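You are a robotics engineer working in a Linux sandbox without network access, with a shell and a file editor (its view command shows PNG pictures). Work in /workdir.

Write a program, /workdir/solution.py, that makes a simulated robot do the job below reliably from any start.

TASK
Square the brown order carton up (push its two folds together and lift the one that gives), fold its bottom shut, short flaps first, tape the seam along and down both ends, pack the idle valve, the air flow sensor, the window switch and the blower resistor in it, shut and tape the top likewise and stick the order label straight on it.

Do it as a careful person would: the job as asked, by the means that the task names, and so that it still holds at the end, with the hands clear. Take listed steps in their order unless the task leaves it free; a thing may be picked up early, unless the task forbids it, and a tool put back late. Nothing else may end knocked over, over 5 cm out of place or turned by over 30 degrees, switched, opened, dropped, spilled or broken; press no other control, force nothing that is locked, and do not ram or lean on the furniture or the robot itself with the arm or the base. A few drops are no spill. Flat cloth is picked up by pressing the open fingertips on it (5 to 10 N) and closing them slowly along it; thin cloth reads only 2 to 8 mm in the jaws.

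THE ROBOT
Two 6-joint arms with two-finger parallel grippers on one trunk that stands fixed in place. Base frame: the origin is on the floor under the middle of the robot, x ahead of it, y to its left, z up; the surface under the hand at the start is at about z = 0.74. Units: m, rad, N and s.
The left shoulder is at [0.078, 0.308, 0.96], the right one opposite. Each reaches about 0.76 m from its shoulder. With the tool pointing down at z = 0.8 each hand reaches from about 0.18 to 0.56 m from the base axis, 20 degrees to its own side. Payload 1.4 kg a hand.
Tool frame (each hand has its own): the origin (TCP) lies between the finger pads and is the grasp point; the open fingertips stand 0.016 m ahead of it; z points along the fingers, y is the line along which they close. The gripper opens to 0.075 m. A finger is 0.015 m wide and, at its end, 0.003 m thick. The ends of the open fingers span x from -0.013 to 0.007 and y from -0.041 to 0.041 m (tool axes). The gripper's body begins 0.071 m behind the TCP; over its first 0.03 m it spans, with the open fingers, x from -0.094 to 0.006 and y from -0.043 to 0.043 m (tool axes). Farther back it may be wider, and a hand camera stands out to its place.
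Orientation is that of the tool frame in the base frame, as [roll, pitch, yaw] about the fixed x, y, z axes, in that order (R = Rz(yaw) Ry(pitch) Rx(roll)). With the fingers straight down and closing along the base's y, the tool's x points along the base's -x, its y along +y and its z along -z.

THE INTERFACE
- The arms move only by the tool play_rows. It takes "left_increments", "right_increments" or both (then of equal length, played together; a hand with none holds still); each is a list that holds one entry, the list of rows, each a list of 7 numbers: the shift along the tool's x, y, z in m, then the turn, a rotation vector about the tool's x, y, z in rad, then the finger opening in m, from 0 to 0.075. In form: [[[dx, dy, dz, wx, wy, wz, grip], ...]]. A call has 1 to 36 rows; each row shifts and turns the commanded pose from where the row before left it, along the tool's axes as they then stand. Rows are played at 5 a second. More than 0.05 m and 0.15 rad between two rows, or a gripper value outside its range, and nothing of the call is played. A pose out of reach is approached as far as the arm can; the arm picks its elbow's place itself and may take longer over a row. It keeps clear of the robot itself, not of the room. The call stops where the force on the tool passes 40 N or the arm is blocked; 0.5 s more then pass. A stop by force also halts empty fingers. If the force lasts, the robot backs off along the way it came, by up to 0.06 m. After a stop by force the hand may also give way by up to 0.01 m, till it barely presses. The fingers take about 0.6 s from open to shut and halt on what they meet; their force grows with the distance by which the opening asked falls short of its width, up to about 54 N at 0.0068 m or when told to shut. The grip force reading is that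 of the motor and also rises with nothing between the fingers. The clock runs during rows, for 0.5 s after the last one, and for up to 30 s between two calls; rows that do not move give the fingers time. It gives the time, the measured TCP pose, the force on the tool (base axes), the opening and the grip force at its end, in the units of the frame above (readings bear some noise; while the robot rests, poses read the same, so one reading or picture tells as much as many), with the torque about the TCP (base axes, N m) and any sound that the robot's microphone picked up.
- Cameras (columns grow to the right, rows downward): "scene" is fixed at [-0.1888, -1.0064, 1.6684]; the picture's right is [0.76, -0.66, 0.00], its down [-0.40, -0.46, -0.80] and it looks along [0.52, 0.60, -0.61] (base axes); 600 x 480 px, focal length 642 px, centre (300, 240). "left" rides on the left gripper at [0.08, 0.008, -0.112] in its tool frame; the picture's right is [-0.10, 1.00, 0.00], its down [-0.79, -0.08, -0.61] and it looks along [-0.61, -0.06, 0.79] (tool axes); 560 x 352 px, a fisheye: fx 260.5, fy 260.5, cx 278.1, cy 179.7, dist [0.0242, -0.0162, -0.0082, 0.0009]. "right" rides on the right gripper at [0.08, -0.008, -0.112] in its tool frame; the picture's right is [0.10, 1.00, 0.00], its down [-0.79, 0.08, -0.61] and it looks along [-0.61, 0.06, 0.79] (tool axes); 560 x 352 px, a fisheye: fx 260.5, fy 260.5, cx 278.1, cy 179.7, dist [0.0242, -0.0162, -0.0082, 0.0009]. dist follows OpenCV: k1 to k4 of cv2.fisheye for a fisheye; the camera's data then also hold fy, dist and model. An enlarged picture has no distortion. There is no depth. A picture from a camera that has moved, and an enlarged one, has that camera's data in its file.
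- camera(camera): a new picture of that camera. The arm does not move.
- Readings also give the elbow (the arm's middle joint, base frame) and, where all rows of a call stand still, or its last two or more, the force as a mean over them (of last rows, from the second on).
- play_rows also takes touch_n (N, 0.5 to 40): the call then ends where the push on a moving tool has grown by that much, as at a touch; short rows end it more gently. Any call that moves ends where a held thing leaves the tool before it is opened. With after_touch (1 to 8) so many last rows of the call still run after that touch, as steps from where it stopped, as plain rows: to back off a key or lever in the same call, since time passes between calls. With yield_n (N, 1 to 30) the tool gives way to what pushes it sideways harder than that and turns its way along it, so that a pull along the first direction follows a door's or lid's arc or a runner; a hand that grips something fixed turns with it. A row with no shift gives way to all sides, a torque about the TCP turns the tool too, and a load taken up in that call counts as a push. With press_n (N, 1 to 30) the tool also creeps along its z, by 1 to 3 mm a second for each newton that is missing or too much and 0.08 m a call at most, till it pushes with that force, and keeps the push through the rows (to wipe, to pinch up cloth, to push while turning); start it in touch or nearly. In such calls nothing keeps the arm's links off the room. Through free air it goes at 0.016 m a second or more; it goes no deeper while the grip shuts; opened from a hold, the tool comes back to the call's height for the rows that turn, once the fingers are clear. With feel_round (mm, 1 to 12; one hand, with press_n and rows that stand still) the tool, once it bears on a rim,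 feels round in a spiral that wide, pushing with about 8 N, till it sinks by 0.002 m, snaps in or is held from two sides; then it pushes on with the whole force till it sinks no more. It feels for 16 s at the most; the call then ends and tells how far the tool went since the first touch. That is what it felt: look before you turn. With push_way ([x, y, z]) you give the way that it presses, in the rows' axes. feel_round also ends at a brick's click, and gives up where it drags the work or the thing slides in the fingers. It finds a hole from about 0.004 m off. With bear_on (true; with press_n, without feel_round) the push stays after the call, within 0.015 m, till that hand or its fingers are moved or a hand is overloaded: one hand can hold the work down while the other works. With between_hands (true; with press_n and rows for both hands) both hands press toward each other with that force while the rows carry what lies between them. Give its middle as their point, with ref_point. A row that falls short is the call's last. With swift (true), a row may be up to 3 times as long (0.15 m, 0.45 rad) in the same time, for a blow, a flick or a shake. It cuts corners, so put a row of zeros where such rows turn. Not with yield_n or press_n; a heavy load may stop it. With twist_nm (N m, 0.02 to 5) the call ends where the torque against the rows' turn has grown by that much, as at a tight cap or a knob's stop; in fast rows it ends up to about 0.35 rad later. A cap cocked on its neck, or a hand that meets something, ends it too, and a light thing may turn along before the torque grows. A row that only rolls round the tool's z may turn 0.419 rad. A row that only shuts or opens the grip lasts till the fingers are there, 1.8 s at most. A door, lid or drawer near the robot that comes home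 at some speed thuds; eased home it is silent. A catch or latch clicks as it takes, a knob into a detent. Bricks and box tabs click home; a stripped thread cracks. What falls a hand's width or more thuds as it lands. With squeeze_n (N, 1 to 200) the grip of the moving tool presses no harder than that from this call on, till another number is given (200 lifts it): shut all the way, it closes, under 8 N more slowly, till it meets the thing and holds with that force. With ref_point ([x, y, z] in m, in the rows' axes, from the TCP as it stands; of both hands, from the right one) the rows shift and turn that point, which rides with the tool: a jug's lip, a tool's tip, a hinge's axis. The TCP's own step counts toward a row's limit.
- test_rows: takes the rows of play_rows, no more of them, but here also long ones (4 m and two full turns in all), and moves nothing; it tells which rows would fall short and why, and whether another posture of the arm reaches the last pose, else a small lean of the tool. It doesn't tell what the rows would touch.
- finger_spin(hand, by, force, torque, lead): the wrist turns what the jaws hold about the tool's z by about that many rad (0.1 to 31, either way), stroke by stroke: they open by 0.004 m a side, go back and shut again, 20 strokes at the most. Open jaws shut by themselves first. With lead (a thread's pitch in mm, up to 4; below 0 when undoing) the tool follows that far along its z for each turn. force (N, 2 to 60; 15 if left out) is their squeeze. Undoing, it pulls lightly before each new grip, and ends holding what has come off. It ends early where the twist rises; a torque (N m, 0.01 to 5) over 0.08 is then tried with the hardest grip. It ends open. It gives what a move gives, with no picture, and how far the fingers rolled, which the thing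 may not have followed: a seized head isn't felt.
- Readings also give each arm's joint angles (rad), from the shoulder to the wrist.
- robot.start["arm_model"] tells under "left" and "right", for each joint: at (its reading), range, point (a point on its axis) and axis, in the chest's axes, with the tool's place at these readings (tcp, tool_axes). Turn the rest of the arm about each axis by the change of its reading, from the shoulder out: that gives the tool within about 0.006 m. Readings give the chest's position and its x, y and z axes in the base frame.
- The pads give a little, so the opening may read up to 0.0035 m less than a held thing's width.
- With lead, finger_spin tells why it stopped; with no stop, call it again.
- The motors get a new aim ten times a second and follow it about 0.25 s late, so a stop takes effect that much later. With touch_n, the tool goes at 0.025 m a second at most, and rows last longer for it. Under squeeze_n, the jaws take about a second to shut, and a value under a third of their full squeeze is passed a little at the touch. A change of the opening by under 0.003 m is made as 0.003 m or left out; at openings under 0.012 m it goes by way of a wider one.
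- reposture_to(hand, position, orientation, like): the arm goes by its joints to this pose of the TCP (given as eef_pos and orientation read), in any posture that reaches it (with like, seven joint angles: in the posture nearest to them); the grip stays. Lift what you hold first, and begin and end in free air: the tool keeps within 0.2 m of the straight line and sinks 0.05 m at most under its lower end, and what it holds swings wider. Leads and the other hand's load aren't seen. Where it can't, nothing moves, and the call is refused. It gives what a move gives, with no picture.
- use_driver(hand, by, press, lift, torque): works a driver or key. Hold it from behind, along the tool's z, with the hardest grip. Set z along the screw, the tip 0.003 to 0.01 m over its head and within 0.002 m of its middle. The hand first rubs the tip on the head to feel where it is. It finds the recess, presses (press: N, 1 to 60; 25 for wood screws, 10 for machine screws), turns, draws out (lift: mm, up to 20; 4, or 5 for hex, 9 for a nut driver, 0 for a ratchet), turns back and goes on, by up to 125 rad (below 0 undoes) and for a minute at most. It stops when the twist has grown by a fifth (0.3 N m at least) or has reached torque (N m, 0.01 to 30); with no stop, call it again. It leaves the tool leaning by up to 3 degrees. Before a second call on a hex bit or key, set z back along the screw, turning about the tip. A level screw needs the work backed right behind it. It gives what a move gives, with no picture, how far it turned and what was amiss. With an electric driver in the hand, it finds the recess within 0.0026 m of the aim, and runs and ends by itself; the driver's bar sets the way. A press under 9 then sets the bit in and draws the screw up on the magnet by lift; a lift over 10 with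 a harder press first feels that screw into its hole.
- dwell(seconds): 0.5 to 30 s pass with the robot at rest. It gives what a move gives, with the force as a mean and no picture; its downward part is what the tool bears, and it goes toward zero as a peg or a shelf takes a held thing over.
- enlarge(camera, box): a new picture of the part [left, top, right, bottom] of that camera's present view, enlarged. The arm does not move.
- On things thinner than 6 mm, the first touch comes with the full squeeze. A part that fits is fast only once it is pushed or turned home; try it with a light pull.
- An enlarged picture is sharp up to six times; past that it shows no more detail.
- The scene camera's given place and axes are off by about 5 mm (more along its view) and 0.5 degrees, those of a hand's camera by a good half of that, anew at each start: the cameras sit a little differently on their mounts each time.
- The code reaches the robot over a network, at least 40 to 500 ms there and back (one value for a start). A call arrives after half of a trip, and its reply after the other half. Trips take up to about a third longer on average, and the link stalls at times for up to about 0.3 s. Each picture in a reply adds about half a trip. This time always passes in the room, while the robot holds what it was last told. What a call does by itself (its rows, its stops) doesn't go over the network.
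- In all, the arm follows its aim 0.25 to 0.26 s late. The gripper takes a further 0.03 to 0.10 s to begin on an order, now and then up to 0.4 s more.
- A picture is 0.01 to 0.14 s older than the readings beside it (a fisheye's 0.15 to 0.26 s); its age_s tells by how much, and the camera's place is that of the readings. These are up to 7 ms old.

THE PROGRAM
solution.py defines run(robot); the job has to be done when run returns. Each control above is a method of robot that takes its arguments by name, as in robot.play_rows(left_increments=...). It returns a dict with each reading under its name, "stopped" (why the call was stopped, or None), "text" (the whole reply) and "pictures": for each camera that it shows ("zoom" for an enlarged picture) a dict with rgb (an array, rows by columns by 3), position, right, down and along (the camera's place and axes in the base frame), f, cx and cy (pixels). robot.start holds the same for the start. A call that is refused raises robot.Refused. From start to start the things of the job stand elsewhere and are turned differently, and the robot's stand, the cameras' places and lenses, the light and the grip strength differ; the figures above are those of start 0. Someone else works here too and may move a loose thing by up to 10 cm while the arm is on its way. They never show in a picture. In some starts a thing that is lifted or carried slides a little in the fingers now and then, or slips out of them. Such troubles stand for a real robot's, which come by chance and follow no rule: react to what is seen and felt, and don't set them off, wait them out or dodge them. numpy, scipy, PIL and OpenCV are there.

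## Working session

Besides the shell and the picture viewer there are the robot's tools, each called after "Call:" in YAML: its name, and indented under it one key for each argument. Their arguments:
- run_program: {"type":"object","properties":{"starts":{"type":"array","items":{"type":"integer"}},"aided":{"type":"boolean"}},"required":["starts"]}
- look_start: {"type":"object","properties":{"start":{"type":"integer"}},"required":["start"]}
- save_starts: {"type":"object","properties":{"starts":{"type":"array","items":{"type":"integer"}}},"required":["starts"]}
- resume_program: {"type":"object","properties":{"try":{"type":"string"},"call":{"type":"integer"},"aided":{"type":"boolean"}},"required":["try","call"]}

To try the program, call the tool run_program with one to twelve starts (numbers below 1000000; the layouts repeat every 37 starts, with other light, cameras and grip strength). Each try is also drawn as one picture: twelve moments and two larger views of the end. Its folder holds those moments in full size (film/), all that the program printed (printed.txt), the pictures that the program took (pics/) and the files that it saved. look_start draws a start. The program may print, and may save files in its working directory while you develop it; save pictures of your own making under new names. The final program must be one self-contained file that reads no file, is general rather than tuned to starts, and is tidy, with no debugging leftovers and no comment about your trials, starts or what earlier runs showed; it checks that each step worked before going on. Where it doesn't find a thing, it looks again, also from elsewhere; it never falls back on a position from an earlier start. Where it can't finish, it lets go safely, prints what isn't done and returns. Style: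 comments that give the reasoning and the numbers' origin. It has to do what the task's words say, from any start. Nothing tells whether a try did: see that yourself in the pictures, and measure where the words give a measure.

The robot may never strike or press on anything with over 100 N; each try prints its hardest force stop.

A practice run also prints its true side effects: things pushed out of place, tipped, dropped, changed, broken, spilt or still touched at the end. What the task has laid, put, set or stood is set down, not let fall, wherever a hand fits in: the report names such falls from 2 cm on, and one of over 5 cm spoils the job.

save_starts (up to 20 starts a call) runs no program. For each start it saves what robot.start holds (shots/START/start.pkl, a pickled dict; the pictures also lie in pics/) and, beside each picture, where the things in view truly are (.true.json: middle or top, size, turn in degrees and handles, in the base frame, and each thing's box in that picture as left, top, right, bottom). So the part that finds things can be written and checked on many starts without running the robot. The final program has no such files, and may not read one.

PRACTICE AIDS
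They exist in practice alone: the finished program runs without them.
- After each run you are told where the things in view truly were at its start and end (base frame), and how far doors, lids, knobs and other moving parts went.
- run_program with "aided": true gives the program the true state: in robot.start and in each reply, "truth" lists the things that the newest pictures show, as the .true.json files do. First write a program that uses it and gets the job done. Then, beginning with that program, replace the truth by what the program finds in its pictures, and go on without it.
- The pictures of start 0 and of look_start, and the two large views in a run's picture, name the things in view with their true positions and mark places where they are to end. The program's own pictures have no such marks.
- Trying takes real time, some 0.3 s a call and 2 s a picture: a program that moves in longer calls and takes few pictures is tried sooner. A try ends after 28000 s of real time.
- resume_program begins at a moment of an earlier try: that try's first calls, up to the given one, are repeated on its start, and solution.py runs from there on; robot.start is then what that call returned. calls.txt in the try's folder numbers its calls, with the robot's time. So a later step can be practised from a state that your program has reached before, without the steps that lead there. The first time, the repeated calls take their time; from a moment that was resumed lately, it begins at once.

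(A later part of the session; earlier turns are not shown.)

```bash
cd /workdir; cat dev/m_view.py dev/m_eyes.py dev/m_find.py
```

```text
# ------------------------------------------------------------------ pictures
# Things are told apart by their warmth, the logarithm of red over blue, which shade hardly
# changes. Counted from the blue table's, it is 0.35 for grey, 0.73 for card and over 1.1 for the gun.

class View:
    """One picture. Its frame has x to the right, y down and z along the view."""

    ANGLES = np.linspace(0, 1.3, 400)

    def __init__(self, name, picture):
        self.name, self.rgb = name, np.ascontiguousarray(picture["rgb"])
        self.frame = pose(picture["position"], frame_zx(picture["along"], picture["right"]))
        self.focal = np.array([picture["f"], picture["fy"]])
        self.centre = np.array([picture["cx"], picture["cy"]])
        self.radii = self.ANGLES * np.polyval([*picture["dist"][::-1], 1], self.ANGLES ** 2)
        self.all_rays = np.float32(self.rays(np.indices(self.rgb.shape[:2])[::-1].transpose(1, 2, 0)))
        self.hidden = self.all_rays[..., 2] < 0.5         # the fisheye's picture ends 60 degrees off its axis
        self.read_colours()

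    def read_colours(self):
        logs = np.log(cv2.GaussianBlur(np.float32(self.rgb), (0, 0), 0.6) + 10)
        warmth, light = logs[..., 0] - logs[..., 2], logs.mean(-1)
        blue = (warmth < -0.27) & ~self.hidden
        # The cameras balance their colours as they go; where no table is in sight its usual values serve.
        table = (np.median(warmth[blue]), np.median(light[blue])) if blue.sum() > 3000 else (-0.4, 4.85)
        self.warmth, self.light = warmth - table[0], light - table[1]
        self.off_table = np.zeros_like(blue)
        self.green = logs[..., 1] - (logs[..., 0] + logs[..., 2]) / 2

    def evidence(self, stuff):
        """For each pixel, from 1 if it surely shows that stuff to -1 if surely not."""
        if stuff == "card":
            sure = np.minimum((self.warmth - 0.53) / 0.1, np.maximum(1.2 - self.warmth, 0) / 0.1)
        elif stuff == "gun":
            sure = np.minimum((self.warmth - 0.53) / 0.1, np.where(self.off_table, (self.warmth - 0.93) / 0.15, 1).clip(0))
        elif stuff == "tape":
            sure = (self.warmth - 0.88) / 0.1
        elif stuff == "red":
            sure = np.minimum((self.warmth - 0.8) / 0.1, (-self.green - 0.12) / 0.08)
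        elif stuff == "paper":
            sure = np.minimum((self.light - 0.2) / 0.1, (0.2 - np.abs(self.warmth - 0.36)) / 0.06)
            sure = cv2.morphologyEx(sure, cv2.MORPH_CLOSE, np.ones((7, 7)))       # over the print
        else:                                             # anything but the table
            black = np.minimum((-self.light - 0.75) / 0.2, (self.warmth - 0.09) / 0.06)
            sure = np.maximum.reduce([(self.warmth - 0.17) / 0.08, (self.green - 0.12) / 0.05, black])
        if stuff == "part":                               # none of the four is brown, but for the yellow numbers on them
            sure = np.minimum(sure, cv2.morphologyEx((0.58 - self.warmth) / 0.08, cv2.MORPH_CLOSE, np.ones((21, 21))))
        if stuff in ("card", "gun"):
            # Blur takes about a pixel off these outlines.
            sure = cv2.dilate(sure, cv2.getStructuringElement(cv2.MORPH_CROSS, (3, 3)))
        return np.float32(np.clip(sure, -1, np.where(self.off_table, 0.25, 1))) * ~self.hidden

    def mark_table(self, outline, height):
        """The floor is as brown as the card, so what is not seen against the table proves little."""
        corners = (np.c_[outline, np.full(len(outline), height)] - self.frame[:3, 3]) @ self.frame[:3, :3]
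        self.off_table = (self.all_rays @ np.float32(cross(corners, np.roll(corners, -1, 0)).T) > 0).any(-1)

    def project(self, points):
        local = (np.asarray(points) - self.frame[:3, 3]) @ self.frame[:3, :3]
        radius = np.interp(np.arctan2(length(local[..., :2]), local[..., 2]), self.ANGLES, self.radii)
        return unit(local[..., :2]) * radius[..., None] * self.focal + self.centre

    def rays(self, pixels):
        """In the camera's own axes."""
        flat = (np.asarray(pixels) - self.centre) / self.focal
        angle = np.interp(length(flat), self.radii, self.ANGLES)[..., None]
        return np.concatenate([unit(flat) * np.sin(angle), np.cos(angle)], -1)

    def sample(self, image, points, beyond=0):
        """An image of this picture's size, read where a sheet of points appears."""
        return cv2.remap(np.float32(image), np.float32(self.project(points)), None, cv2.INTER_LINEAR, borderValue=beyond)

    def hide(self, centres, radii):
        """Mark what these balls cover; those that hold the camera itself cover nothing."""
        local = (centres - self.frame[:3, 3]) @ self.frame[:3, :3]
        ahead = length(local) > radii + 0.05
        cones = np.arcsin((radii[ahead] + 0.004) / length(local[ahead]))
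        self.hidden |= (self.all_rays @ np.float32(unit(local[ahead]).T) > np.float32(np.cos(cones))).any(-1)

    def hide_boxes(self, boxes, margin=0.006, nearer=np.inf):
        for box in boxes:
            self.hidden |= box.entry(self.frame[:3, 3], self.all_rays @ self.frame[:3, :3].T, margin) < nearer


class Patch:
    """A view's evidence round a point, as a camera without distortion would show it."""

    def __init__(self, view, stuff, point, radius):
        way = point - view.frame[:3, 3]
        self.frame = pose(view.frame[:3, 3], frame_zx(way, view.frame[:3, 0]))
        self.half = int(np.clip(radius / 0.0012, 70, 180))
        self.focal = self.half / np.tan(np.arcsin(min(radius / length(way), 0.82)))
        rows, columns = (np.indices((2 * self.half, 2 * self.half)) - self.half) / self.focal
        rays = np.dstack([columns, rows, np.ones_like(rows)])
        # Each pixel counts as much as it covers of the real picture, but no more than from 0.4 m away.
        self.evidence = view.sample(view.evidence(stuff), at(self.frame, rays))
        self.evidence *= (view.focal[0] / self.focal * min(length(way) / 0.4, 1)) ** 2 / length(rays) ** 3

    def under(self, solids):
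        """The evidence within the outline of some convex solids, each given by its corners."""
        mask = np.zeros(self.evidence.shape, np.uint8)
        for corners in solids:
            local = (corners - self.frame[:3, 3]) @ self.frame[:3, :3]
            pixels = local[:, :2] / np.maximum(local[:, 2:], 0.01) * self.focal + self.half
            cv2.fillConvexPoly(mask, cv2.convexHull(np.int32(16 * pixels)), 1, shift=4)
        return self.evidence[mask.view(bool)]


def agreement(evidence):
    return evidence.sum() / (np.abs(evidence).sum() + 30)


def fit(patches, model, guess, spread, rounds=20):
    """The numbers for which a model's outline holds the most evidence, found by ever narrower trials.
    Also gives the mean evidence within that outline: near 1 if the thing is really there."""
    random, count = np.random.default_rng(0), 12 + 4 * len(guess)
    middle, shape = np.zeros(len(guess)), np.eye(len(guess))

    def evidence(steps):
        solids = model(*(guess + steps * spread))
        return np.concatenate([patch.under(solids) for patch in patches])

    for _ in range(rounds):
        trials = random.multivariate_normal(middle, shape, count)
        best = trials[np.argsort([10 * steps @ steps - evidence(steps).sum() for steps in trials])[:count // 4]]
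        shape = 0.55 * shape + 0.45 * (best - middle).T @ (best - middle) / len(best)
        middle = best.mean(0)
    return guess + middle * spread, agreement(evidence(middle))


def patches_of(views, stuff, point, radius, most=5):
    """Of the views that show the most of that stuff there."""
    patches = [Patch(view, stuff, np.asarray(point), radius) for view in views]
    return sorted(patches, key=lambda patch: -patch.under([point + radius * Box.SIGNS / 3]).clip(0).sum())[:most]


def corners_of(boxes):
    return [box.corners() for box in boxes]

# ------------------------------------------------------------------ looking round
# The readings are off by a degree or two in every joint, anew at each start. Both hands
# first take pictures from these postures (degrees; left, right). They stay 0.12 m over the table
# and short of the sheet's stand, see all of the table twice, and tell the joints' errors apart.

TOUR = np.radians([[[-35, 5, 80, 60, -40, -105], [-55, -5, 95, 75, 30, -10]],
                   [[-65, 30, 60, 65, 20, -35], [-55, -5, 140, 10, 45, 10]],
                   [[-30, -5, 90, 70, 0, -5], [-20, -40, 120, 60, 20, 40]],
                   [[-75, 0, 145, 35, 75, 60], [-30, -45, 130, 30, -5, -20]],
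                   [[-25, -10, 75, 70, -10, -80], [25, -5, 110, 75, -30, -25]],
                   [[10, -25, 105, 50, -40, -5], [55, 0, 70, 75, -10, -10]],
                   [[30, -15, 140, 30, -35, -50], [50, 20, 55, 75, -25, 60]]])


def matched_rays(views):
    """For each two views, the rays to the features that both show."""
    sift, found, pairs = cv2.SIFT_create(1500, contrastThreshold=0.02), [], {}
    for view in views:
        points, looks = sift.detectAndCompute(cv2.cvtColor(view.rgb, cv2.COLOR_RGB2GRAY), np.uint8(~view.hidden))
        if len(points) < 2:
            raise Failed("a hand's camera shows nothing")
        found.append((view.rays([point.pt for point in points]), np.sqrt(looks / looks.sum(1, keepdims=True))))
    for i, j in zip(*np.triu_indices(len(views), 1)):
        alike = found[i][1] @ found[j][1].T
        best, (second, first) = alike.argmax(1), np.partition(alike, -2, 1)[:, -2:].T
        sure = (1 - first < 0.6 * (1 - second)) & (alike.argmax(0)[best] == np.arange(len(best)))
        if sure.sum() >= 15:
            pairs[i, j] = found[i][0][sure], found[j][0][best[sure]]
    return pairs


def calibrate(views):
    """The joint offsets and camera mounts with which matched rays meet; the views' frames are put right too.
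    Gives six offsets and the mount's shift and turn for each arm."""
    pairs, count = matched_rays(views), len(views)
    # The spread of each unknown, as the robot's description has it; each single posture may be off by 0.06 degrees.
    spread = np.r_[np.tile([0.02, 0.008, 0.008, 0.06, 0.04, 0.06] + [0.002, 0.002, 0.006] + [0.005] * 3, 2), [0.001] * 6 * count]
    mounts = [inv(forward(view.name, view.joints)) @ view.frame for view in views]
    errors = np.zeros(len(spread))
    for tolerance in (0.05, 0.02, 0.008, 0.004, 0.002, 0.002, 0.002):
        effects = np.zeros((count, 6, len(errors)))       # of each unknown on each camera's place and turn
        for k, view in enumerate(views):
            arm, own = 12 * SIDES.index(view.name) + np.arange(12), 24 + 6 * k + np.arange(6)
            tool, points, axes = skeleton(view.name, view.joints + errors[arm[:6]] + errors[own])
            view.frame = tool @ mounts[k] @ pose(errors[arm[6:9]], turn_by(errors[arm[9:]]))
            effects[k][:, arm[:6]] = effects[k][:, own] = np.c_[cross(axes, view.frame[:3, 3] - points), axes].T
            effects[k][:3, arm[6:9]] = effects[k][3:, arm[9:]] = view.frame[:3, :3]
        curvature, slope = np.diag(spread ** -2), errors / spread ** 2
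        for (i, j), (a, b) in pairs.items():
            a, b = a @ views[i].frame[:3, :3].T, b @ views[j].frame[:3, :3].T
            base = views[i].frame[:3, 3] - views[j].frame[:3, 3]
            scale = np.hypot(length(cross(a, base)), length(cross(b, base)))
            miss = cross(a, b) @ base / scale
            shift = cross(a, b) - np.outer(cross(a, b) @ unit(base), unit(base))
            rows = np.c_[shift, cross(a, cross(b, base)), -shift, cross(b, cross(base, a))] / scale[:, None]
            weighed = rows.T / (1 + (miss / tolerance) ** 2) ** 2 / 0.002 ** 2
            effect = np.vstack(effects[[i, j]])
            curvature += effect.T @ (weighed @ rows) @ effect
            slope += effect.T @ (weighed @ miss)
        errors -= np.linalg.solve(curvature, slope)
    return errors[:24].reshape(2, 12)


class Seeing(Planner):

    def look(self, side):
        arm = self.arm[side]
        if self.moving:                       # the arm follows late, and a picture is up to 0.26 s old
            self.wait(0.5)
        view = View(side, self.call("camera", camera=side)["pictures"][side])
        view.joints, view.frame = arm.joints, arm.tool @ inv(arm.reading) @ view.frame @ arm.mount
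        for body in self.arm.values():
            centres, radii = body_balls(body.side, body.joints, body.gap, body.load)
            view.hide(centres, radii)
        return view

    def survey(self):
        """Pictures of the whole table, which also calibrate the arms."""
        views = []
        for arm in self.arm.values():
            arm.grip = 0
        for postures in TOUR:
            rows = 3 + int(max(np.abs((q - self.arm[side].q) * SWEEP).max() for side, q in zip(SIDES, postures)) / 0.03)
            self.play({side: [*np.linspace(self.arm[side].q, q, rows), q, q] for side, q in zip(SIDES, postures)})
            views += [self.look(side) for side in SIDES]
        for arm, errors in zip(self.arm.values(), calibrate(views)):
            arm.offset, arm.mount = errors[:6], pose(errors[6:9], turn_by(errors[9:]))
            arm.q = arm.q + arm.offset
        self.eye = {view.name: (inv(self.arm[view.name].tool) @ view.frame, view, ~view.hidden) for view in views[-2:]}
        return views

    def share_seen(self, side, tools, points, past=()):
        """How many of these points the hand's camera shows, past the fingers and some boxes, for each tool pose."""
        mount, view, clear = self.eye[side]
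        cameras = tools @ mount
        ways = points - cameras[:, None, :3, 3]
        shown = view.sample(clear, at(view.frame, ways @ cameras[:, :3, :3]))
        for box in past:
            shown *= box.entry(cameras[:, None, :3, 3], ways) > 1
        return shown.mean(1)

    def look_at(self, side, points, distance, again=0, past=()):
        """Move the hand no more than it takes to see the points from above, and look. Each time again it goes elsewhere."""
        arm, middle = self.arm[side], points.mean(0)
        random = np.random.default_rng(again)
        q = np.clip(arm.q + random.normal(0, 0.7, (6000, 6)) * random.uniform(size=(6000, 1)), LOW + 0.1, HIGH - 0.1)
        tools = forward(side, q)
        way = middle - (tools @ self.eye[side][0])[:, :3, 3]
        travel = np.abs((q - arm.q) * SWEEP).max(1)
        costs = (2 * np.abs(travel - 0.2 * (again > 0)) - 3 * self.share_seen(side, tools, points, past) + 1.5 * unit(way)[:, 2]
                 + 2 * np.log(length(way) / distance) ** 2 + 10 * (q[:, 2] < 0.6))
        good = np.argsort(costs)[:500]
        cramped = self.gaps(side, q[good], self.boxes())[1].min(1) < 0.035
        self.go(side, tools[good[cramped.argmin()]], 0)
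        return self.look(side)

# ------------------------------------------------------------------ finding the things

CELL = 0.004
GROUND = np.stack(np.meshgrid(np.arange(0.1, 1.1, CELL), np.arange(-1, 0.7, CELL), 0, indexing="ij"), -1)[:, :, 0]


def fused(views, stuff, height):
    """What the views say, from -1 to 1, about each cell of a level sheet. Near and steep views count most."""
    points, total, weight = GROUND + height * Z, 0, 1e-3
    for view in views:
        way = points - view.frame[:3, 3]
        evidence = view.sample(view.evidence(stuff), points) * (way[..., 2] / length(way) ** 2) ** 2
        total, weight = total + evidence, weight + np.abs(evidence)
    return total / weight


def blobs(mask, thinnest):
    """The cells of each connected patch, the largest first."""
    size = int(thinnest / CELL) | 1
    mask = cv2.morphologyEx(np.uint8(mask), cv2.MORPH_OPEN, cv2.getStructuringElement(cv2.MORPH_ELLIPSE, (size, size)))
    count, labels = cv2.connectedComponents(mask, connectivity=4)
    return sorted((GROUND[labels == k][:, :2] for k in range(1, count)), key=len, reverse=True)


def rectangle(cells):
    """Middle, heading of the longer side, and both sides of the tightest rectangle."""
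    middle, sides, angle = cv2.minAreaRect(np.float32(cells))
    return np.array([*middle, angle + 90 * (sides[0] < sides[1])]), np.sort(sides)[::-1]


def likest(found, sides, name):
    """The patch that is most like a rectangle with these sides."""
    misfits = [length(rectangle(cells)[1] / sides - 1) for cells in found]
    if min(misfits, default=1) > 0.45:
        raise Failed("the %s is not in sight" % name)
    return found[np.argmin(misfits)]


def within(outline, points):
    """How far points lie inside a convex outline that runs anticlockwise."""
    inward = unit(np.roll(outline, -1, 0) - outline) @ [[0, 1], [-1, 0]]
    return (points[..., :2] @ inward.T - dot(outline, inward)).min(-1)


class Finding(Seeing):

    outline = carton = None                   # the table's outline, and the carton once it is open
    taped, packed = False, 0                  # the bottom, and how many parts

    def look(self, side):
        view = super().look(side)
        if self.outline is not None:
            view.mark_table(self.outline, self.table)
        return view

    def find_all(self):
        views = self.survey()
        self.find_table(views)
        self.find_flat(views, level=0.008)
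        self.find_sheet(views)
        self.find_gun(views)
        self.find_label(views)
        self.find_parts(views, 4)

    def expect(self, carton):
        self.carton, self.solids["carton"] = carton, carton.boxes()

    def view_carton(self, again):
        """Pictures from each hand that has the carton in sight; a free hand goes to look if none has it whole."""
        points = np.vstack(corners_of(self.solids["carton"]))
        shares = {side: self.share_seen(side, arm.aim[None], points)[0] for side, arm in self.arm.items()}
        views = []
        if again or max(shares.values()) < 0.8:
            side = RIGHT if again % 2 and not len(self.arm[RIGHT].load) else LEFT
            views.append(self.look_at(side, points, 0.38, again))
            del shares[side]
        return views + [self.look(side) for side in shares if shares[side] > 0.4]

    def fit_carton(self, patches, carton, shear):
        for spread in ((0.012, 0.012, 4, shear), (0.05, 0.05, 15, shear), (0.006, 0.006, 3, shear)):
            change, match = fit(patches, lambda *move: corners_of(carton.moved(*move).boxes()), np.zeros(4), spread)
            carton = carton.moved(*change)
            if match > 0.95 and length(change[:2]) < 0.025:
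                break
        return sum(patch.under(corners_of(carton.boxes())).sum() for patch in patches), match, carton

    def find_carton(self, rivals=(), shear=2.5, **folded):
        """Put right where the carton stands and, till it is taped, how far it is out of square. Rivals are other ways it may be.
        Gives how well its tape is seen, from -1 to 1."""
        self.carton.folded.update(folded)
        self.solids["carton"] = [box for carton in (self.carton, *rivals) for box in carton.boxes()]
        for again in range(3):
            views = self.view_carton(again)
            for view in views:
                view.hide_boxes(self.boxes("carton", "sheet", "trunk"), nearer=length(self.carton.middle - view.frame[:3, 3]) + 0.08)
            patches = patches_of(views, "card", self.carton.middle, 0.25)
            fits = [self.fit_carton(patches, carton, 0 if self.taped else shear) for carton in (self.carton, *rivals)]
            # Its outline is much the same whichever side it lies on, but the tape tells.
            strips = [Patch(view, "tape", self.carton.middle, 0.25) for view in views if min(self.carton.folded.values()) == 90]
            tapes = [np.concatenate([[0], *(strip.under(carton.tape(strip.frame[:3, 3])) for strip in strips)]) for _, _, carton in fits]
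            best = np.argmax([fitted[0] + 3 * tape.sum() for fitted, tape in zip(fits, tapes)])
            _, match, carton = fits[best]
            seen(self, views, carton, match); (rivals or strips) and print('  rivals', [(round(f[0]), round(t.sum()), round(agreement(t), 2)) for f, t in zip(fits, tapes)])
            if match > 0.88 - 0.04 * again:
                self.expect(carton)
                return agreement(tapes[best])
        raise Failed("the carton does not stand as it should")

    def find_folded(self, edge):
        """Whether a long flap has gone over; it then springs back to about 45 degrees."""
        self.find_carton([self.carton.moved()], **{edge: 45})
        return self.carton.folded[edge] > 0

    def find_table(self, views):
        blue = [cells for cells in blobs(fused(views, "thing", self.table) < -0.6, 0.03) if len(cells) * CELL ** 2 > 0.02]
        if not blue:
            raise Failed("the table is not in sight")
        self.outline = cv2.approxPolyDP(cv2.convexHull(np.float32(np.vstack(blue))), 0.008, True)[:, 0]
        self.on_table = within(self.outline, GROUND) > 0.004
        for view in views:
            view.mark_table(self.outline, self.table)

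    def find_flat(self, views, level=0.0):
        """The flat carton, and from it the table's height where the views allow that."""
        cells = likest(blobs((fused(views, "card", self.table + 0.01) > 0.3) & self.on_table, 0.1), (0.41, 0.27), "flat carton")
        guess = np.r_[rectangle(cells)[0], self.table]
        # The dark slots between the flaps lie 0.035 from the middle, away from the fold that gives.
        slots = grid(np.arange(-0.045, -0.025, 0.001), (-0.11, -0.09, -0.07, 0.07, 0.09, 0.11), [0.012]).reshape(-1, 6, 3)
        contrast = np.array([[np.ptp(view.sample(np.where(view.hidden, np.nan, view.light), at(standing(*guess), slots * (way, 1, 1)), np.nan), 0)
                              for view in views] for way in (1, -1)])
        guess[2] += 180 * (np.nanmedian(contrast[1]) > np.nanmedian(contrast[0]))
        found, _ = fit(patches_of(views, "card", guess[[0, 1, 3]], 0.27, 8),
                       lambda *place: corners_of(flat_boxes(standing(*place) @ pose(-SHORT / 2 * X))), guess, (0.006, 0.006, 1.5, level))
        self.table, self.flat = found[3], standing(*found) @ pose(-SHORT / 2 * X)
        self.solids["carton"] = flat_boxes(self.flat)

    def find_sheet(self, views):
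        white = blobs((fused(views, "paper", self.table + 0.01) > 0.5) & self.on_table, 0.02)
        if not white:
            raise Failed("the instruction sheet is not in sight")
        # Its foot is the longest edge that faces the robot.
        hull = cv2.approxPolyDP(cv2.convexHull(np.float32(white[0])), 0.015, True)[:, 0]
        edges = np.roll(hull, -1, 0) - hull
        k = edges[:, 1].argmin()
        foot = standing(*(hull[k] + edges[k] / 2), heading(edges[k]) + 90, self.table)
        found, _ = fit(patches_of(views, "paper", at(foot, (0.07, 0, 0.13)), 0.3),
                       lambda *place: corners_of(sheet_boxes(foot @ standing(*place, 0))[:1]), np.zeros(3), (0.01, 0.02, 2))
        self.solids["sheet"] = sheet_boxes(foot @ standing(*found, 0))

    def find_gun(self, views):
        height = self.table + GUN_HALF
        brown = self.solids["sheet"][:1] + self.solids["carton"]
        clear = np.min([box.distance(GROUND + self.table * Z) for box in brown], 0) > 0.012
        for view in views:
            view.hide_boxes(brown)
        cells = likest(blobs(cv2.dilate(np.uint8((fused(views, "gun", height) > 0.3) & self.on_table & clear), np.ones((3, 3))), 0.012),
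                       (0.28, 0.13), "tape gun")
        # The roll is its thickest part, and what is red beside that is the handle.
        roll = cells[(cdist(cells[::3], cells[::3]) < ROLL_RADIUS).sum(1).argmax() * 3]
        red = roll - GROUND[fused(views, "red", height) > 0.3][:, :2]
        yaw = heading(red[np.abs(length(red) - 0.14) < 0.055].sum(0)) - 11
        guess = np.r_[roll - (rot(Z, yaw) @ ROLL)[:2], yaw]
        found, match = fit(patches_of(views, "gun", (*guess[:2], height), 0.19),
                           lambda *place: [at(standing(*place, height), solid) for solid in GUN_SHAPE], guess, (0.012, 0.012, 6))
        self.gun = standing(*found, height)
        self.solids["gun"] = gun_boxes(self.gun)
        seen_gun(self, views, match)
        return match > 0.5

    def find_label(self, views):
        height = self.table + FEEDER_HEIGHT
        guess = rectangle(likest(blobs((fused(views, "paper", height) > 0) & self.on_table, 0.04), LABEL[:2], "label"))[0]
        found, _ = fit(patches_of(views, "paper", (*guess[:2], height), 0.1),
                       lambda *place: [Box(standing(*place, height), -LABEL / 2, LABEL / 2).corners()], guess, (0.004, 0.004, 3))
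        # The feeder hands the label out towards the worker.
        self.label = standing(*found[:2], wrap(found[2], 180), height)
        self.solids["feeder"] = feeder_boxes(self.label)

    def expect_parts(self, parts):
        self.parts, self.solids["parts"] = list(parts), [*map(part_box, parts)]

    def find_parts(self, views, count):
        """Whatever else lies on the table and has a part's size. Tells whether there are that many."""
        height, found = self.table + PART[2] / 2, []
        known = self.boxes("trunk", "parts")
        for view in views:
            view.hide_boxes(known + [Box(self.label, -LABEL / 2, LABEL / 2)])
        clear = np.min([box.distance(GROUND + height * Z) for box in known], 0) > 0.008
        for cells in blobs((fused(views, "part", height) > 0.4) & self.on_table & clear, 0.012):
            sides = rectangle(cells)[1]
            if 0.0011 < len(cells) * CELL ** 2 < 0.009 and sides[1] > 0.025 and min(length(cells[0] - FOOT[side][:2]) for side in SIDES) < 0.85:
                # Two parts that nearly touch make one patch.
                shares = cv2.kmeans(np.float32(cells), 1 + int(sides[0] > 0.105), None, (cv2.TERM_CRITERIA_MAX_ITER, 20, 0), 3,
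                                    cv2.KMEANS_PP_CENTERS)[1][:, 0]
                for own in (cells[shares == k] for k in set(shares)):
                    found.append(self.fit_part(views, standing(*own.mean(0), heading(np.linalg.eigh(np.cov(own.T))[1][:, 1]), self.table)))
        seen_parts(self, views, found)
        self.expect_parts([part for part, match in sorted(found, key=lambda fitted: -fitted[1])[:count] if match > 0.4])
        return len(self.parts) == count

    def fit_part(self, views, guess, turned=12):
        found, match = fit(patches_of(views, "part", at(guess, PART[2] / 2 * Z), 0.075),
                           lambda x, y, yaw, *size: [part_box(guess @ standing(x, y, yaw, 0), size).corners()],
                           np.r_[0, 0, 0, PART - 0.01 * Y], (0.004, 0.004, turned, 0.002, 0.005, 0.002))
        return guess @ standing(*found[:3], 0), match
```

```bash
cd /workdir; cat dev/m_shove.py dev/m_erect.py dev/m_fold.py
```

```text
# ------------------------------------------------------------------ shoving the carton over the table

GYRATION = 0.135                              # about how far from its middle the carton bears on the table


def all_standing(xs, ys, yaws, z):
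    x, y, yaw = grid(xs, ys, yaws).T
    return pose(np.c_[x, y, 0 * x + z], frame_zx(Z, arm_plane(np.radians(yaw))[0]))


def at_each(frames, points):
    return points @ np.swapaxes(frames[:, :3, :3], 1, 2) + frames[:, None, :3, 3]


def hull(height, top=FLAP, half=(LONG / 2 + CARD, SHORT / 2 + CARD)):
    """Points all over a carton, in its own frame."""
    return grid(np.linspace(-1, 1, 7) * half[0], np.linspace(-1, 1, 5) * half[1], np.linspace(-height, top, 4))


def remoteness(frames, goal):
    """About how far the corners of cartons lie from the goal's. Half a turn changes nothing."""
    return length(frames[..., :2, 3] - goal[:2, 3]) + 0.15 * np.arccos(np.abs(frames[..., :3, 0] @ goal[:3, 0]).clip(0, 1))


class Shoving(Finding):

    def room_round(self, frames, points, overhang=0.02):
        """How clear of the other things and of the table's edge these points would be in each frame."""
        points = at_each(frames, points)
        return np.min([box.distance(points) for box in self.boxes("carton")] + [within(self.outline, points) + overhang], (0, 2))

    def better_place(self, frame, places, cost_at, gain):
        """The nearby place that makes the next step easiest, if it gains that much over the present one."""
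        now = cost_at(frame)
        costs = [cost_at(place) + 3 * remoteness(place, frame) for place in places if now > gain]
        print('  cost here %.1f best %.1f' % (now, min(costs, default=now)))
        return places[np.argmin(costs)] if min(costs, default=now) < now - gain else None

    def shove_carton(self, goal):
        self.carton.frame = self.shove(self.carton.frame, (LONG / 2 + CARD, SHORT / 2 + CARD, self.carton.height), goal)
        self.find_carton()

    def plan_shove(self, side, edge, inward, depth, moves):
        """The pose in which the shut fingers reach that deep past a point of an upper edge, and its cost."""
        R = attitudes(side, edge, range(-30, 61, 10), range(-60, 61, 15), range(-100, 101, 25))
        R = R[(rise(R, -inward) > -35) & (rise(R, Z) > 15)]
        tips, ridges = (ends @ np.swapaxes(R, 1, 2) for ends in (RIDGE_START, RIDGE_WAY))
        lowest = tips[..., 2].min(1, keepdims=True)
        under = np.concatenate([tips, tips + ridges * ((lowest + depth - tips[..., 2]) / ridges[..., 2]).clip(0)[..., None]], 1)
        foremost = under[np.arange(len(R)), (under @ inward).argmax(1)]
        options = pose(edge - np.c_[foremost[:, :2], lowest + depth], R)
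        return self.easiest(side, options, [pose(-0.018 * inward), *moves], self.boxes("carton"), over(10 - rise(R, -inward), 45),
                            touching=4, opening=0, alone=True)

    def shove(self, frame, size, goal):
        """One push with a fingertip towards the goal, chosen with a second one in mind. frame lies amid the top;
        size is half the length, half the width and the height. Gives the frame that should result."""
        half, depth, pushes = np.array([*size[:2], 0]), min(size[2], 0.03), []
        for turn, aside in product(INWARD.values(), np.linspace(-0.8, 0.8, 5)):
            inward, along = rot(Z, turn).T[:2]
            spot = (aside * along - inward) * half
            # With dry friction it slides along the push and turns by the push's leverage.
            step = pose(0.005 * inward, turn_by(0.005 * cross(spot, inward) / GYRATION ** 2))
            where = at(frame, spot), frame[:3, :3] @ inward, depth
            cost, side = min((self.plan_shove(side, *where, [])[1], side) for side in SIDES)
            pushes += [(cost, side, where, np.array([np.linalg.matrix_power(step, k) for k in range(0, count, 2)])) for count in range(3, 20, 2)]
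        ease, steps = np.array([push[0] for push in pushes]) / 100, np.array([push[3][-1] for push in pushes])
        first = remoteness(frame @ steps, goal)
        second = (remoteness((frame @ steps)[:, None] @ steps, goal) + ease + 0.015).min(1)
        points = hull(size[2], 0, half)
        wanted = min(0.03, self.room_round(frame[None], points, 0.05)[0])
        costs = 0.25 * first + np.minimum(first, second) + over(wanted - self.room_round(frame @ steps, points, 0.05), 0.08)
        plans = []
        for k in np.argsort(costs + ease)[:12]:
            _, side, where, way = pushes[k]
            moves = frame @ way @ inv(frame)
            T, cost = self.plan_shove(side, *where, moves[-1:])
            plans.append((costs[k] + cost / 100, side, where[1], T, moves, cost))
        _, side, inward, T, moves, cost = min(plans, key=lambda plan: plan[0])
        note(self, side, [T], [cost, 1000 + 1000 * remoteness(frame, goal), 1000 + 1000 * remoteness(moves[-1] @ frame, goal)])
        off = pose(-0.018 * inward) @ T
        self.make_room(side)
        self.go(side, pose(0.03 * Z) @ off, 0)
        self.line({side: off}, pace=0.008, push={side: -Z * (depth == size[2])})
        self.line({side: list(moves @ T)}, pace=0.008)
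        self.line({side: [moves[-1] @ off, pose(0.03 * Z) @ moves[-1] @ off]}, pace=0.012, push={side: 0 * Z})
        return moves[-1] @ frame

# ------------------------------------------------------------------ squaring the carton up

# The hinges of the lower and of the raised fold, in the flat carton's frame. It gapes by 2 degrees, which gives a push
# only 3.5 mm of leverage, and each millimetre that a fingertip bears beside a hinge takes half a millimetre of that away.
FOLDS = np.array([[-LONG / 2, 0, 0.003], [LONG / 2 + SHORT, 0, 0.0105]])
FLAT = np.array([(LONG + SHORT) / 2, WALL / 2 + FLAP, 0.012])      # half its length, half its width, and its height
FLAT_TOP = pose((SHORT / 2, 0, FLAT[2]))


def prodding(flat, fold, higher=0.0):
    """Tool poses with one finger on the table and a corner of the other on a fold, and how unlike the best one each is."""
    inward = -np.sign(fold[0])
    tilt, aside, twist, turned = grid(range(20, 51, 5), range(-55, 56, 5), range(-40, 41, 10), (1, -1)).T
    pointing = inward * np.tan(np.radians(tilt))[:, None] * X + np.tan(np.radians(aside))[:, None] * Y - Z
    R = frame_zy(pointing, turned[:, None] * arm_plane(np.radians(twist))[0])
    corners = RIDGE_START @ np.swapaxes(R, 1, 2)
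    corners = np.take_along_axis(corners, np.argsort(-inward * corners[..., :1], 1), 1)
    behind = np.concatenate([corners[:, 1:] - corners[:, :1], RIDGE_WAY @ np.swapaxes(R, 1, 2)], 1)
    sharp = np.degrees(np.arctan2(-inward * behind[..., 0], np.abs(behind[..., 2]))).min(1)
    parting = inward * turned[:, None] * R[:, :, 1]
    opening = (fold[2] + higher + np.minimum(behind[:, :3, 2].min(1), 0)) / np.maximum(parting[:, 2], 0.01)
    liking = (np.maximum(12 - sharp, 0) / 12) ** 2 + (aside / 100) ** 2 + (twist / 80) ** 2 + (np.minimum(opening, 0) / 0.002) ** 2
    good = (liking < 1.5) & (parting[:, 2] > 0.25)
    tips = corners[:, 0] + parting * opening[:, None] / 2
    return (flat @ pose(fold + higher * Z - tips, R))[good], liking[good]


def fold_arc(flat, angle, radius=SHORT):
    """How the fold that gives has moved when the carton has opened by that angle."""
    return pose(flat[:3, :3] @ (rot(Y, -angle) @ (radius * X) - SHORT * X))


class Erecting(Shoving):

    def plan_opening(self, flat, higher=0.0):
        """The hand that lifts, its pose on the raised fold, the other's pose on the lower fold, and the cost."""
        along = flat[:3, 0]
        lifter, boxes = RIGHT if along[1] < 0.3 else LEFT, self.boxes("carton")
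        options, liking = prodding(flat, FOLDS[0])
        stop, first = self.easiest(other(lifter), options, [pose(-0.008 * along), pose(0.03 * Z - 0.01 * along)], boxes, liking,
                                   touching=4, opening=0, alone=True)
        options, liking = prodding(flat, FOLDS[1], higher)
        lift, second = self.easiest(lifter, options, [fold_arc(flat, angle) for angle in (90, 45, 136)] + [pose(0.01 * along)], boxes, liking,
                                    touching=4, opening=0.015, alone=True)
        # Leaning over, its wall hangs 44 degrees above the table beyond the lower fold.
        wall = at(flat @ pose(FOLDS[0], rot(Y, -136)), grid(np.linspace(0.04, SHORT, 6), np.linspace(-1, 1, 7) * FLAT[1], [0]))
        return lifter, lift, stop, max(first, second) + over(0.015 - min(box.distance(wall).min() for box in boxes), 0.01)

    def look_for_flat(self):
        points, views = at(self.flat @ FLAT_TOP, Box.SIGNS * FLAT * 1.2), []
        for side in SIDES:
            self.park(side)
        for again in range(3):
            views += [self.look_at(side, points, 0.42, again) for side in SIDES]
            with suppress(Failed):
                return self.find_flat(views)
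        raise Failed("the flat carton is not in sight")

    def clear_flat(self):
        """Shove the flat carton to where both hands get at its folds."""
        for _ in range(14):
            top = self.flat @ FLAT_TOP
            yaw = heading(top[:3, 0])
            places = all_standing(np.arange(0.34, 0.55, 0.025), np.arange(-0.45, 0, 0.025), np.clip(yaw, (-100, -115), (-80, -70)), top[2, 3])
            hands = self.room_round(places, grid((-FLAT[0] - 0.04, FLAT[0] + 0.04), (-0.03, 0.02), [0]), 1)
            costs = over(0.015 - self.room_round(places, hull(FLAT[2], 0, FLAT)), 0.01) + over(0.05 - hands, 0.04) + 10 * remoteness(places, top)
            goal = self.better_place(top, places[np.argsort(costs)[:50:2]], lambda place: self.plan_opening(place @ inv(FLAT_TOP))[3], 1.3)
            if goal is None:
                return
            self.flat = self.shove(top, FLAT, goal) @ inv(FLAT_TOP)
            self.solids["carton"] = flat_boxes(self.flat)
            self.look_for_flat()

    def square_up(self):
        """The hands' height is known to a millimetre or two, so a fold that does not give is tried higher and lower."""
        for higher in (0, 0.0015, -0.0015, 0.003, 0.0007, -0.0007, 0.002, -0.003):
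            self.clear_flat()
            try:
                if self.open_carton(higher):
                    return self.find_carton(shear=6)
            except Failed as trouble:
                print("MISSED", trouble)
                self.let_go()
            self.look_for_flat()
        raise Failed("the carton does not open")

    def open_carton(self, higher=0.0):
        """One fingertip stands behind the lower fold. The other pushes the raised fold towards it and lifts it.
        Tells whether the fold gave."""
        along = self.flat[:3, 0]
        flat = pose(-0.005 * along) @ self.flat            # where it will lie once it is pushed up to the first fingertip
        lifter, lift, stop, cost = self.plan_opening(flat, higher)
        stopper = other(lifter)
        note(self, lifter, [lift], [cost]); note(self, stopper, [stop], [cost])

        def push(angle, force):
            """Gives how much farther apart the fingertips stay than the folds would be."""
            inward = flat[:3, :3] @ rot(Y, -0.45 * angle) @ -X
            self.line({lifter: fold_arc(flat, angle) @ lift, stopper: stop}, pace=0.004 if angle < 20 else 0.01, rest=3 * (angle < 10),
                      push={lifter: force * inward, stopper: 0.65 * force * along - 0.2 * force * Z})
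            trace(self, stopper, angle, 1); trace(self, lifter, angle)
            lifting, stopping = (self.arm[side].tip - at(self.arm[side].aim, TIP) for side in (lifter, stopper))
            return (lifting - stopping) @ along

        self.go_both({lifter: pose(0.014 * along + 0.03 * Z) @ lift, stopper: pose(0.03 * Z) @ stop})
        self.set_grip(lifter, 2 * (at(lift, RIDGE_START)[:, 2].min() - self.table) / abs(lift[2, 1]), 1)
        self.settle(*SIDES)
        self.line({stopper: stop, lifter: pose(0.014 * along) @ lift}, pace=0.006, push=dict.fromkeys(SIDES, -Z))
        self.line({lifter: lift}, pace=0.004)
        print('gap', self.arm[lifter].grip, self.arm[lifter].gap); trace(self, lifter, 'in', 1)
        # The fold gives from about 10 N on. The arms bend by some 6 mm; more, and a fingertip has slipped off.
        gave = push(0, 7) > -0.016
        if gave:
            for angle, force in ((0, 11), (6, 13), (7, 20), (16, 15)):
                push(angle, force)
            # If the carton has risen flat instead, its folds are now 0.024 farther apart.
            gave = -0.02 < push(40, 7) < 0.003
        if not gave:
            self.line({lifter: pose(0.004 * Z) @ lift, stopper: stop}, pace=0.008, push={lifter: -3 * along, stopper: -Z})
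            self.line({lifter: [pose(0.012 * along + z * Z) @ lift for z in (0.004, 0.04)], stopper: [stop, pose(0.04 * Z) @ stop]},
                      pace=0.008, push=dict.fromkeys(SIDES, 0 * Z))
            return False
        for angle in (60, 80):
            push(angle, 6)
        self.lean_over(lifter, lift, flat, 136, 25)
        return True

    def lean_over(self, side, groove, flat, until, seconds):
        """The corners spring back by some 45 degrees, so the carton is held leaning that far past square.
        The fingertip bears down on it, or it would slide away instead."""
        def on_top(angle):
            return pose(0.003 * Z - 0.01 * flat[:3, 0]) @ fold_arc(flat, angle) @ groove

        self.line({side: on_top(85)}, pace=0.004, push={side: -9 * Z})
        self.line({other(side): pose(0.03 * Z - 0.01 * flat[:3, 0]) @ self.arm[other(side)].aim}, pace=0.01, push={other(side): 0 * Z})
        self.solids["carton"] = [Box(flat, (-0.12, -0.14, 0), (0.15, 0.14, 0.18))]
        self.make_room(side)
        trace(self, side, 85)
        self.line({side: [on_top(angle) for angle in np.linspace(95, until, 5)]}, pace=0.01, push={side: -3 * Z})
        self.wait(seconds)
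        trace(self, side, until)
        self.line({side: [on_top(angle) for angle in np.linspace(until, 105, 4)] + [pose(0.035 * Z) @ on_top(95)]}, pace=0.012, push={side: 0 * Z})
        self.expect(Carton(flat @ pose((0, -WALL / 2, (SHORT + CARD) / 2), rot(X, 90)), WALL + FLAP))

# ------------------------------------------------------------------ folding the flaps
# A crease resists with 0.25 to 0.5 N m, far more than the light carton's friction on
# the table can answer. So no flap is pushed from the side: it is pressed from above.

BITE = 0.025                                  # how far the fingers reach over a flap's edge


def astride(holds, carton, edge, angle, lean, reach, finger=0.0):
    """Tool poses with the jaws across a flap. holds: place along the crease, tilt along it and which way round.
    The point that lies finger metres outward of the jaws' middle comes onto the flap, reach from the crease."""
    spot, tilt, turned = holds.T
    tilt = np.radians(tilt)[:, None]
    R = carton.flap(edge, lean)[:3, :3] @ frame_zy(np.sin(tilt) * Y - np.cos(tilt) * Z, turned[:, None] * X)
    point = at(carton.flap(edge, angle), spot[:, None] * Y + reach * Z)
    return held_at(point + finger * carton.flap(edge, lean)[:3, 0], R)


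class Folding(Erecting):

    def plan_stroke(self, side, edge, angles, across):
        """The fingers' underside stays within 25 degrees of level, so that friction holds both on the flap's edge
        and on the table. The hand comes from outside the carton, or from across it."""
        carton = self.carton
        inward, along, _, middle = carton.crease(edge)[:3].T
        backward = inward if across else -inward                  # from the fingertips to the wrist
        R = attitudes(side, middle, range(15, 86, 5), range(-70, 71, 10), range(-100, 101, 10))
        R = R[-R[:, :, 2] @ backward > 0.8 * np.abs(R[:, :, 2] @ along)]
        ridges = RIDGE_WAY @ np.swapaxes(R, 1, 2)
        slopes = np.degrees(np.arctan2(ridges[..., 2], ridges @ backward))
        slope, lowest = slopes.min(1), (np.arange(len(R)), slopes.argmin(1))
        tips, ridges = (RIDGE_START @ np.swapaxes(R, 1, 2))[lowest], ridges[lowest]
        bearing = tips + BITE * ridges / length(cross(ridges, along))[:, None]
        steps, liking = [], []
        for angle in angles:
            point, under = at(carton.flap(edge, angle), FLAP * Z), bearing
            if not across:
                off = slope - np.interp(angle, (0, 30, 70, 90, 120), (0, 8, 10, 14, 40))
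            elif angle < 80:
                off = slope - 8
            else:
                point, under = at(carton.flap(edge, angle), (FLAP - BITE) * Z), tips
                off = np.minimum(slope - 20, 0)
            fit = np.abs(off) < 9
            if not fit.any():
                return None, np.inf
            spots = np.repeat(np.linspace(-1, 1, 3) * (0.02 if edge in ENDS else 0.035), fit.sum())
            steps.append(pose(point + spots[:, None] * along - np.tile(under[fit], (3, 1)), np.tile(R[fit], (3, 1, 1))))
            liking.append(10 * np.abs(spots) + np.tile(off[fit] / 12, 3) ** 2)
        boxes = self.boxes("carton") + carton.boxes(**{edge: 180})
        way, worst = self.choose(side, steps, [boxes] * len(steps), liking, opening=0, alone=True)
        return way, worst + 0.3 * across

    def hold_near_flap(self, way):
        """The left hand keeps it level from beyond the carton's end, clear of the right flap and of the hand that folds that."""
        spots = at(self.carton.flap(NEAR, 98), grid([0], (0.02, 0.03, 0.04), (0.045, 0.06)))
        options = np.concatenate([poking(spot, attitudes(LEFT, spot, range(20, 66, 5), rolls=range(-45, 46, 15)), Z) for spot in spots])
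        boxes = self.boxes("carton") + [box for angle in (0, 30, 60, 90) for box in self.carton.boxes(near=180, right=angle)]
        T = self.beside(LEFT, options, 0.06, boxes, 0, way)
        self.go_both({LEFT: pose(0.06 * Z) @ T, RIGHT: pose(0.03 * Z) @ way[0]})
        self.line({LEFT: T}, pace=0.01, push={LEFT: -4 * Z})
        trace(self, LEFT, 'hold')

    def stroke_flap(self, edge, hold=False):
        """Lay the shut fingers flat on a flap's edge and stroke it over."""
        angles = (0, 15, 30, 50, 70, 88) + (106, 120) * (edge in ENDS)
        plans = [(*self.plan_stroke(side, edge, angles, across), side) for side in SIDES[hold:] for across in (False, True)]
        way, _, side = min(plans, key=lambda plan: plan[1])
        note(self, side, way, [plan[1] for plan in plans])
        if hold:
            self.hold_near_flap(way)
        else:
            self.make_room(side)
            self.go(side, pose(0.03 * Z) @ way[0], 0)
        # The weight that tips a short flap over, measured; a long crease takes more by its length.
        strength, inward = 1 if edge in ENDS else LONG / SHORT, self.carton.crease(edge)[:3, 0]
        for k, (angle, T) in enumerate(zip(angles, way)):
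            push = np.interp(angle, (0, 15, 50), (0.5, 1.2, 0)) * inward - np.interp(angle, (0, 15, 30, 70, 110), (3.5, 6.5, 7.5, 5, 3)) * Z
            self.line({side: T}, pace=0.008, push={side: strength * push})
            trace(self, side, angle)
            if self.arm[side].tip[2] > at(T, TIP)[2] + 0.025:         # the flap does not give
                break
        self.line({side: way[k:2:-1] + [pose(0.05 * Z) @ way[min(k, 3)]]}, pace=0.015, push={side: 0 * Z})
        if hold:
            self.line({LEFT: pose(0.06 * Z) @ self.arm[LEFT].aim}, pace=0.015, push={LEFT: 0 * Z})

    def plan_squeeze(self, side, edge, stations):
        carton = self.carton
        holds = grid(np.linspace(-0.05, 0.05, 11), range(-40, 41, 5), (1, -1))
        boxes, leans = self.boxes("carton") + carton.boxes(**{edge: 180}), np.arange(-40, 41, 5)
        poses = np.array([[astride(holds, carton, edge, angle, lean, reach, -opening / 2) for lean in leans]
                          for angle, reach, opening in stations])
        costs = np.array([self.strain(side, T, boxes, opening=station[2], alone=True)[1] + leans[:, None] ** 2 / 900
                          for T, station in zip(poses, stations)])
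        total = costs.min(1).sum(0) + 10 * np.abs(holds[:, 0]) + (holds[:, 1] / 30) ** 2
        best = total.argmin()
        return [T[cost[:, best].argmin(), best] for T, cost in zip(poses, costs)], total.min()

    def squeeze_crease(self, edge, until, seconds):
        """A short flap springs back by 50 to 75 degrees and would jam the long ones.
        Press it down with one finger and shut the jaws on it and its wall, so that it stays level."""
        gap = 0.009 + 0.035 * np.tan(np.radians(180 - until))
        first = min(self.carton.folded[edge], 80)
        stations = [(32, 0.088, OPEN), (first, 0.05, OPEN), (90, 0.05, OPEN), (120, 0.056, OPEN), (until + 6, 0.033, gap)]
        plans = [(*self.plan_squeeze(side, edge, stations), side) for side in SIDES]
        way, _, side = min(plans, key=lambda plan: plan[1])
        note(self, side, way, [plan[1] for plan in plans])
        self.make_room(side)
        self.go(side, way[0], OPEN)
        self.line({side: way[1:4]}, pace=0.008, push={side: -3.5 * Z})
        self.line({side: way[4]}, pace=0.002, grip={side: (OPEN, gap)}, squeeze_n=12)
        self.wait(seconds)
        trace(self, side, until)
        self.line({side: way[3]}, pace=0.004, grip={side: (gap, OPEN)})
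        self.line({side: way[2::-1]}, pace=0.012, push={side: 0 * Z})
```

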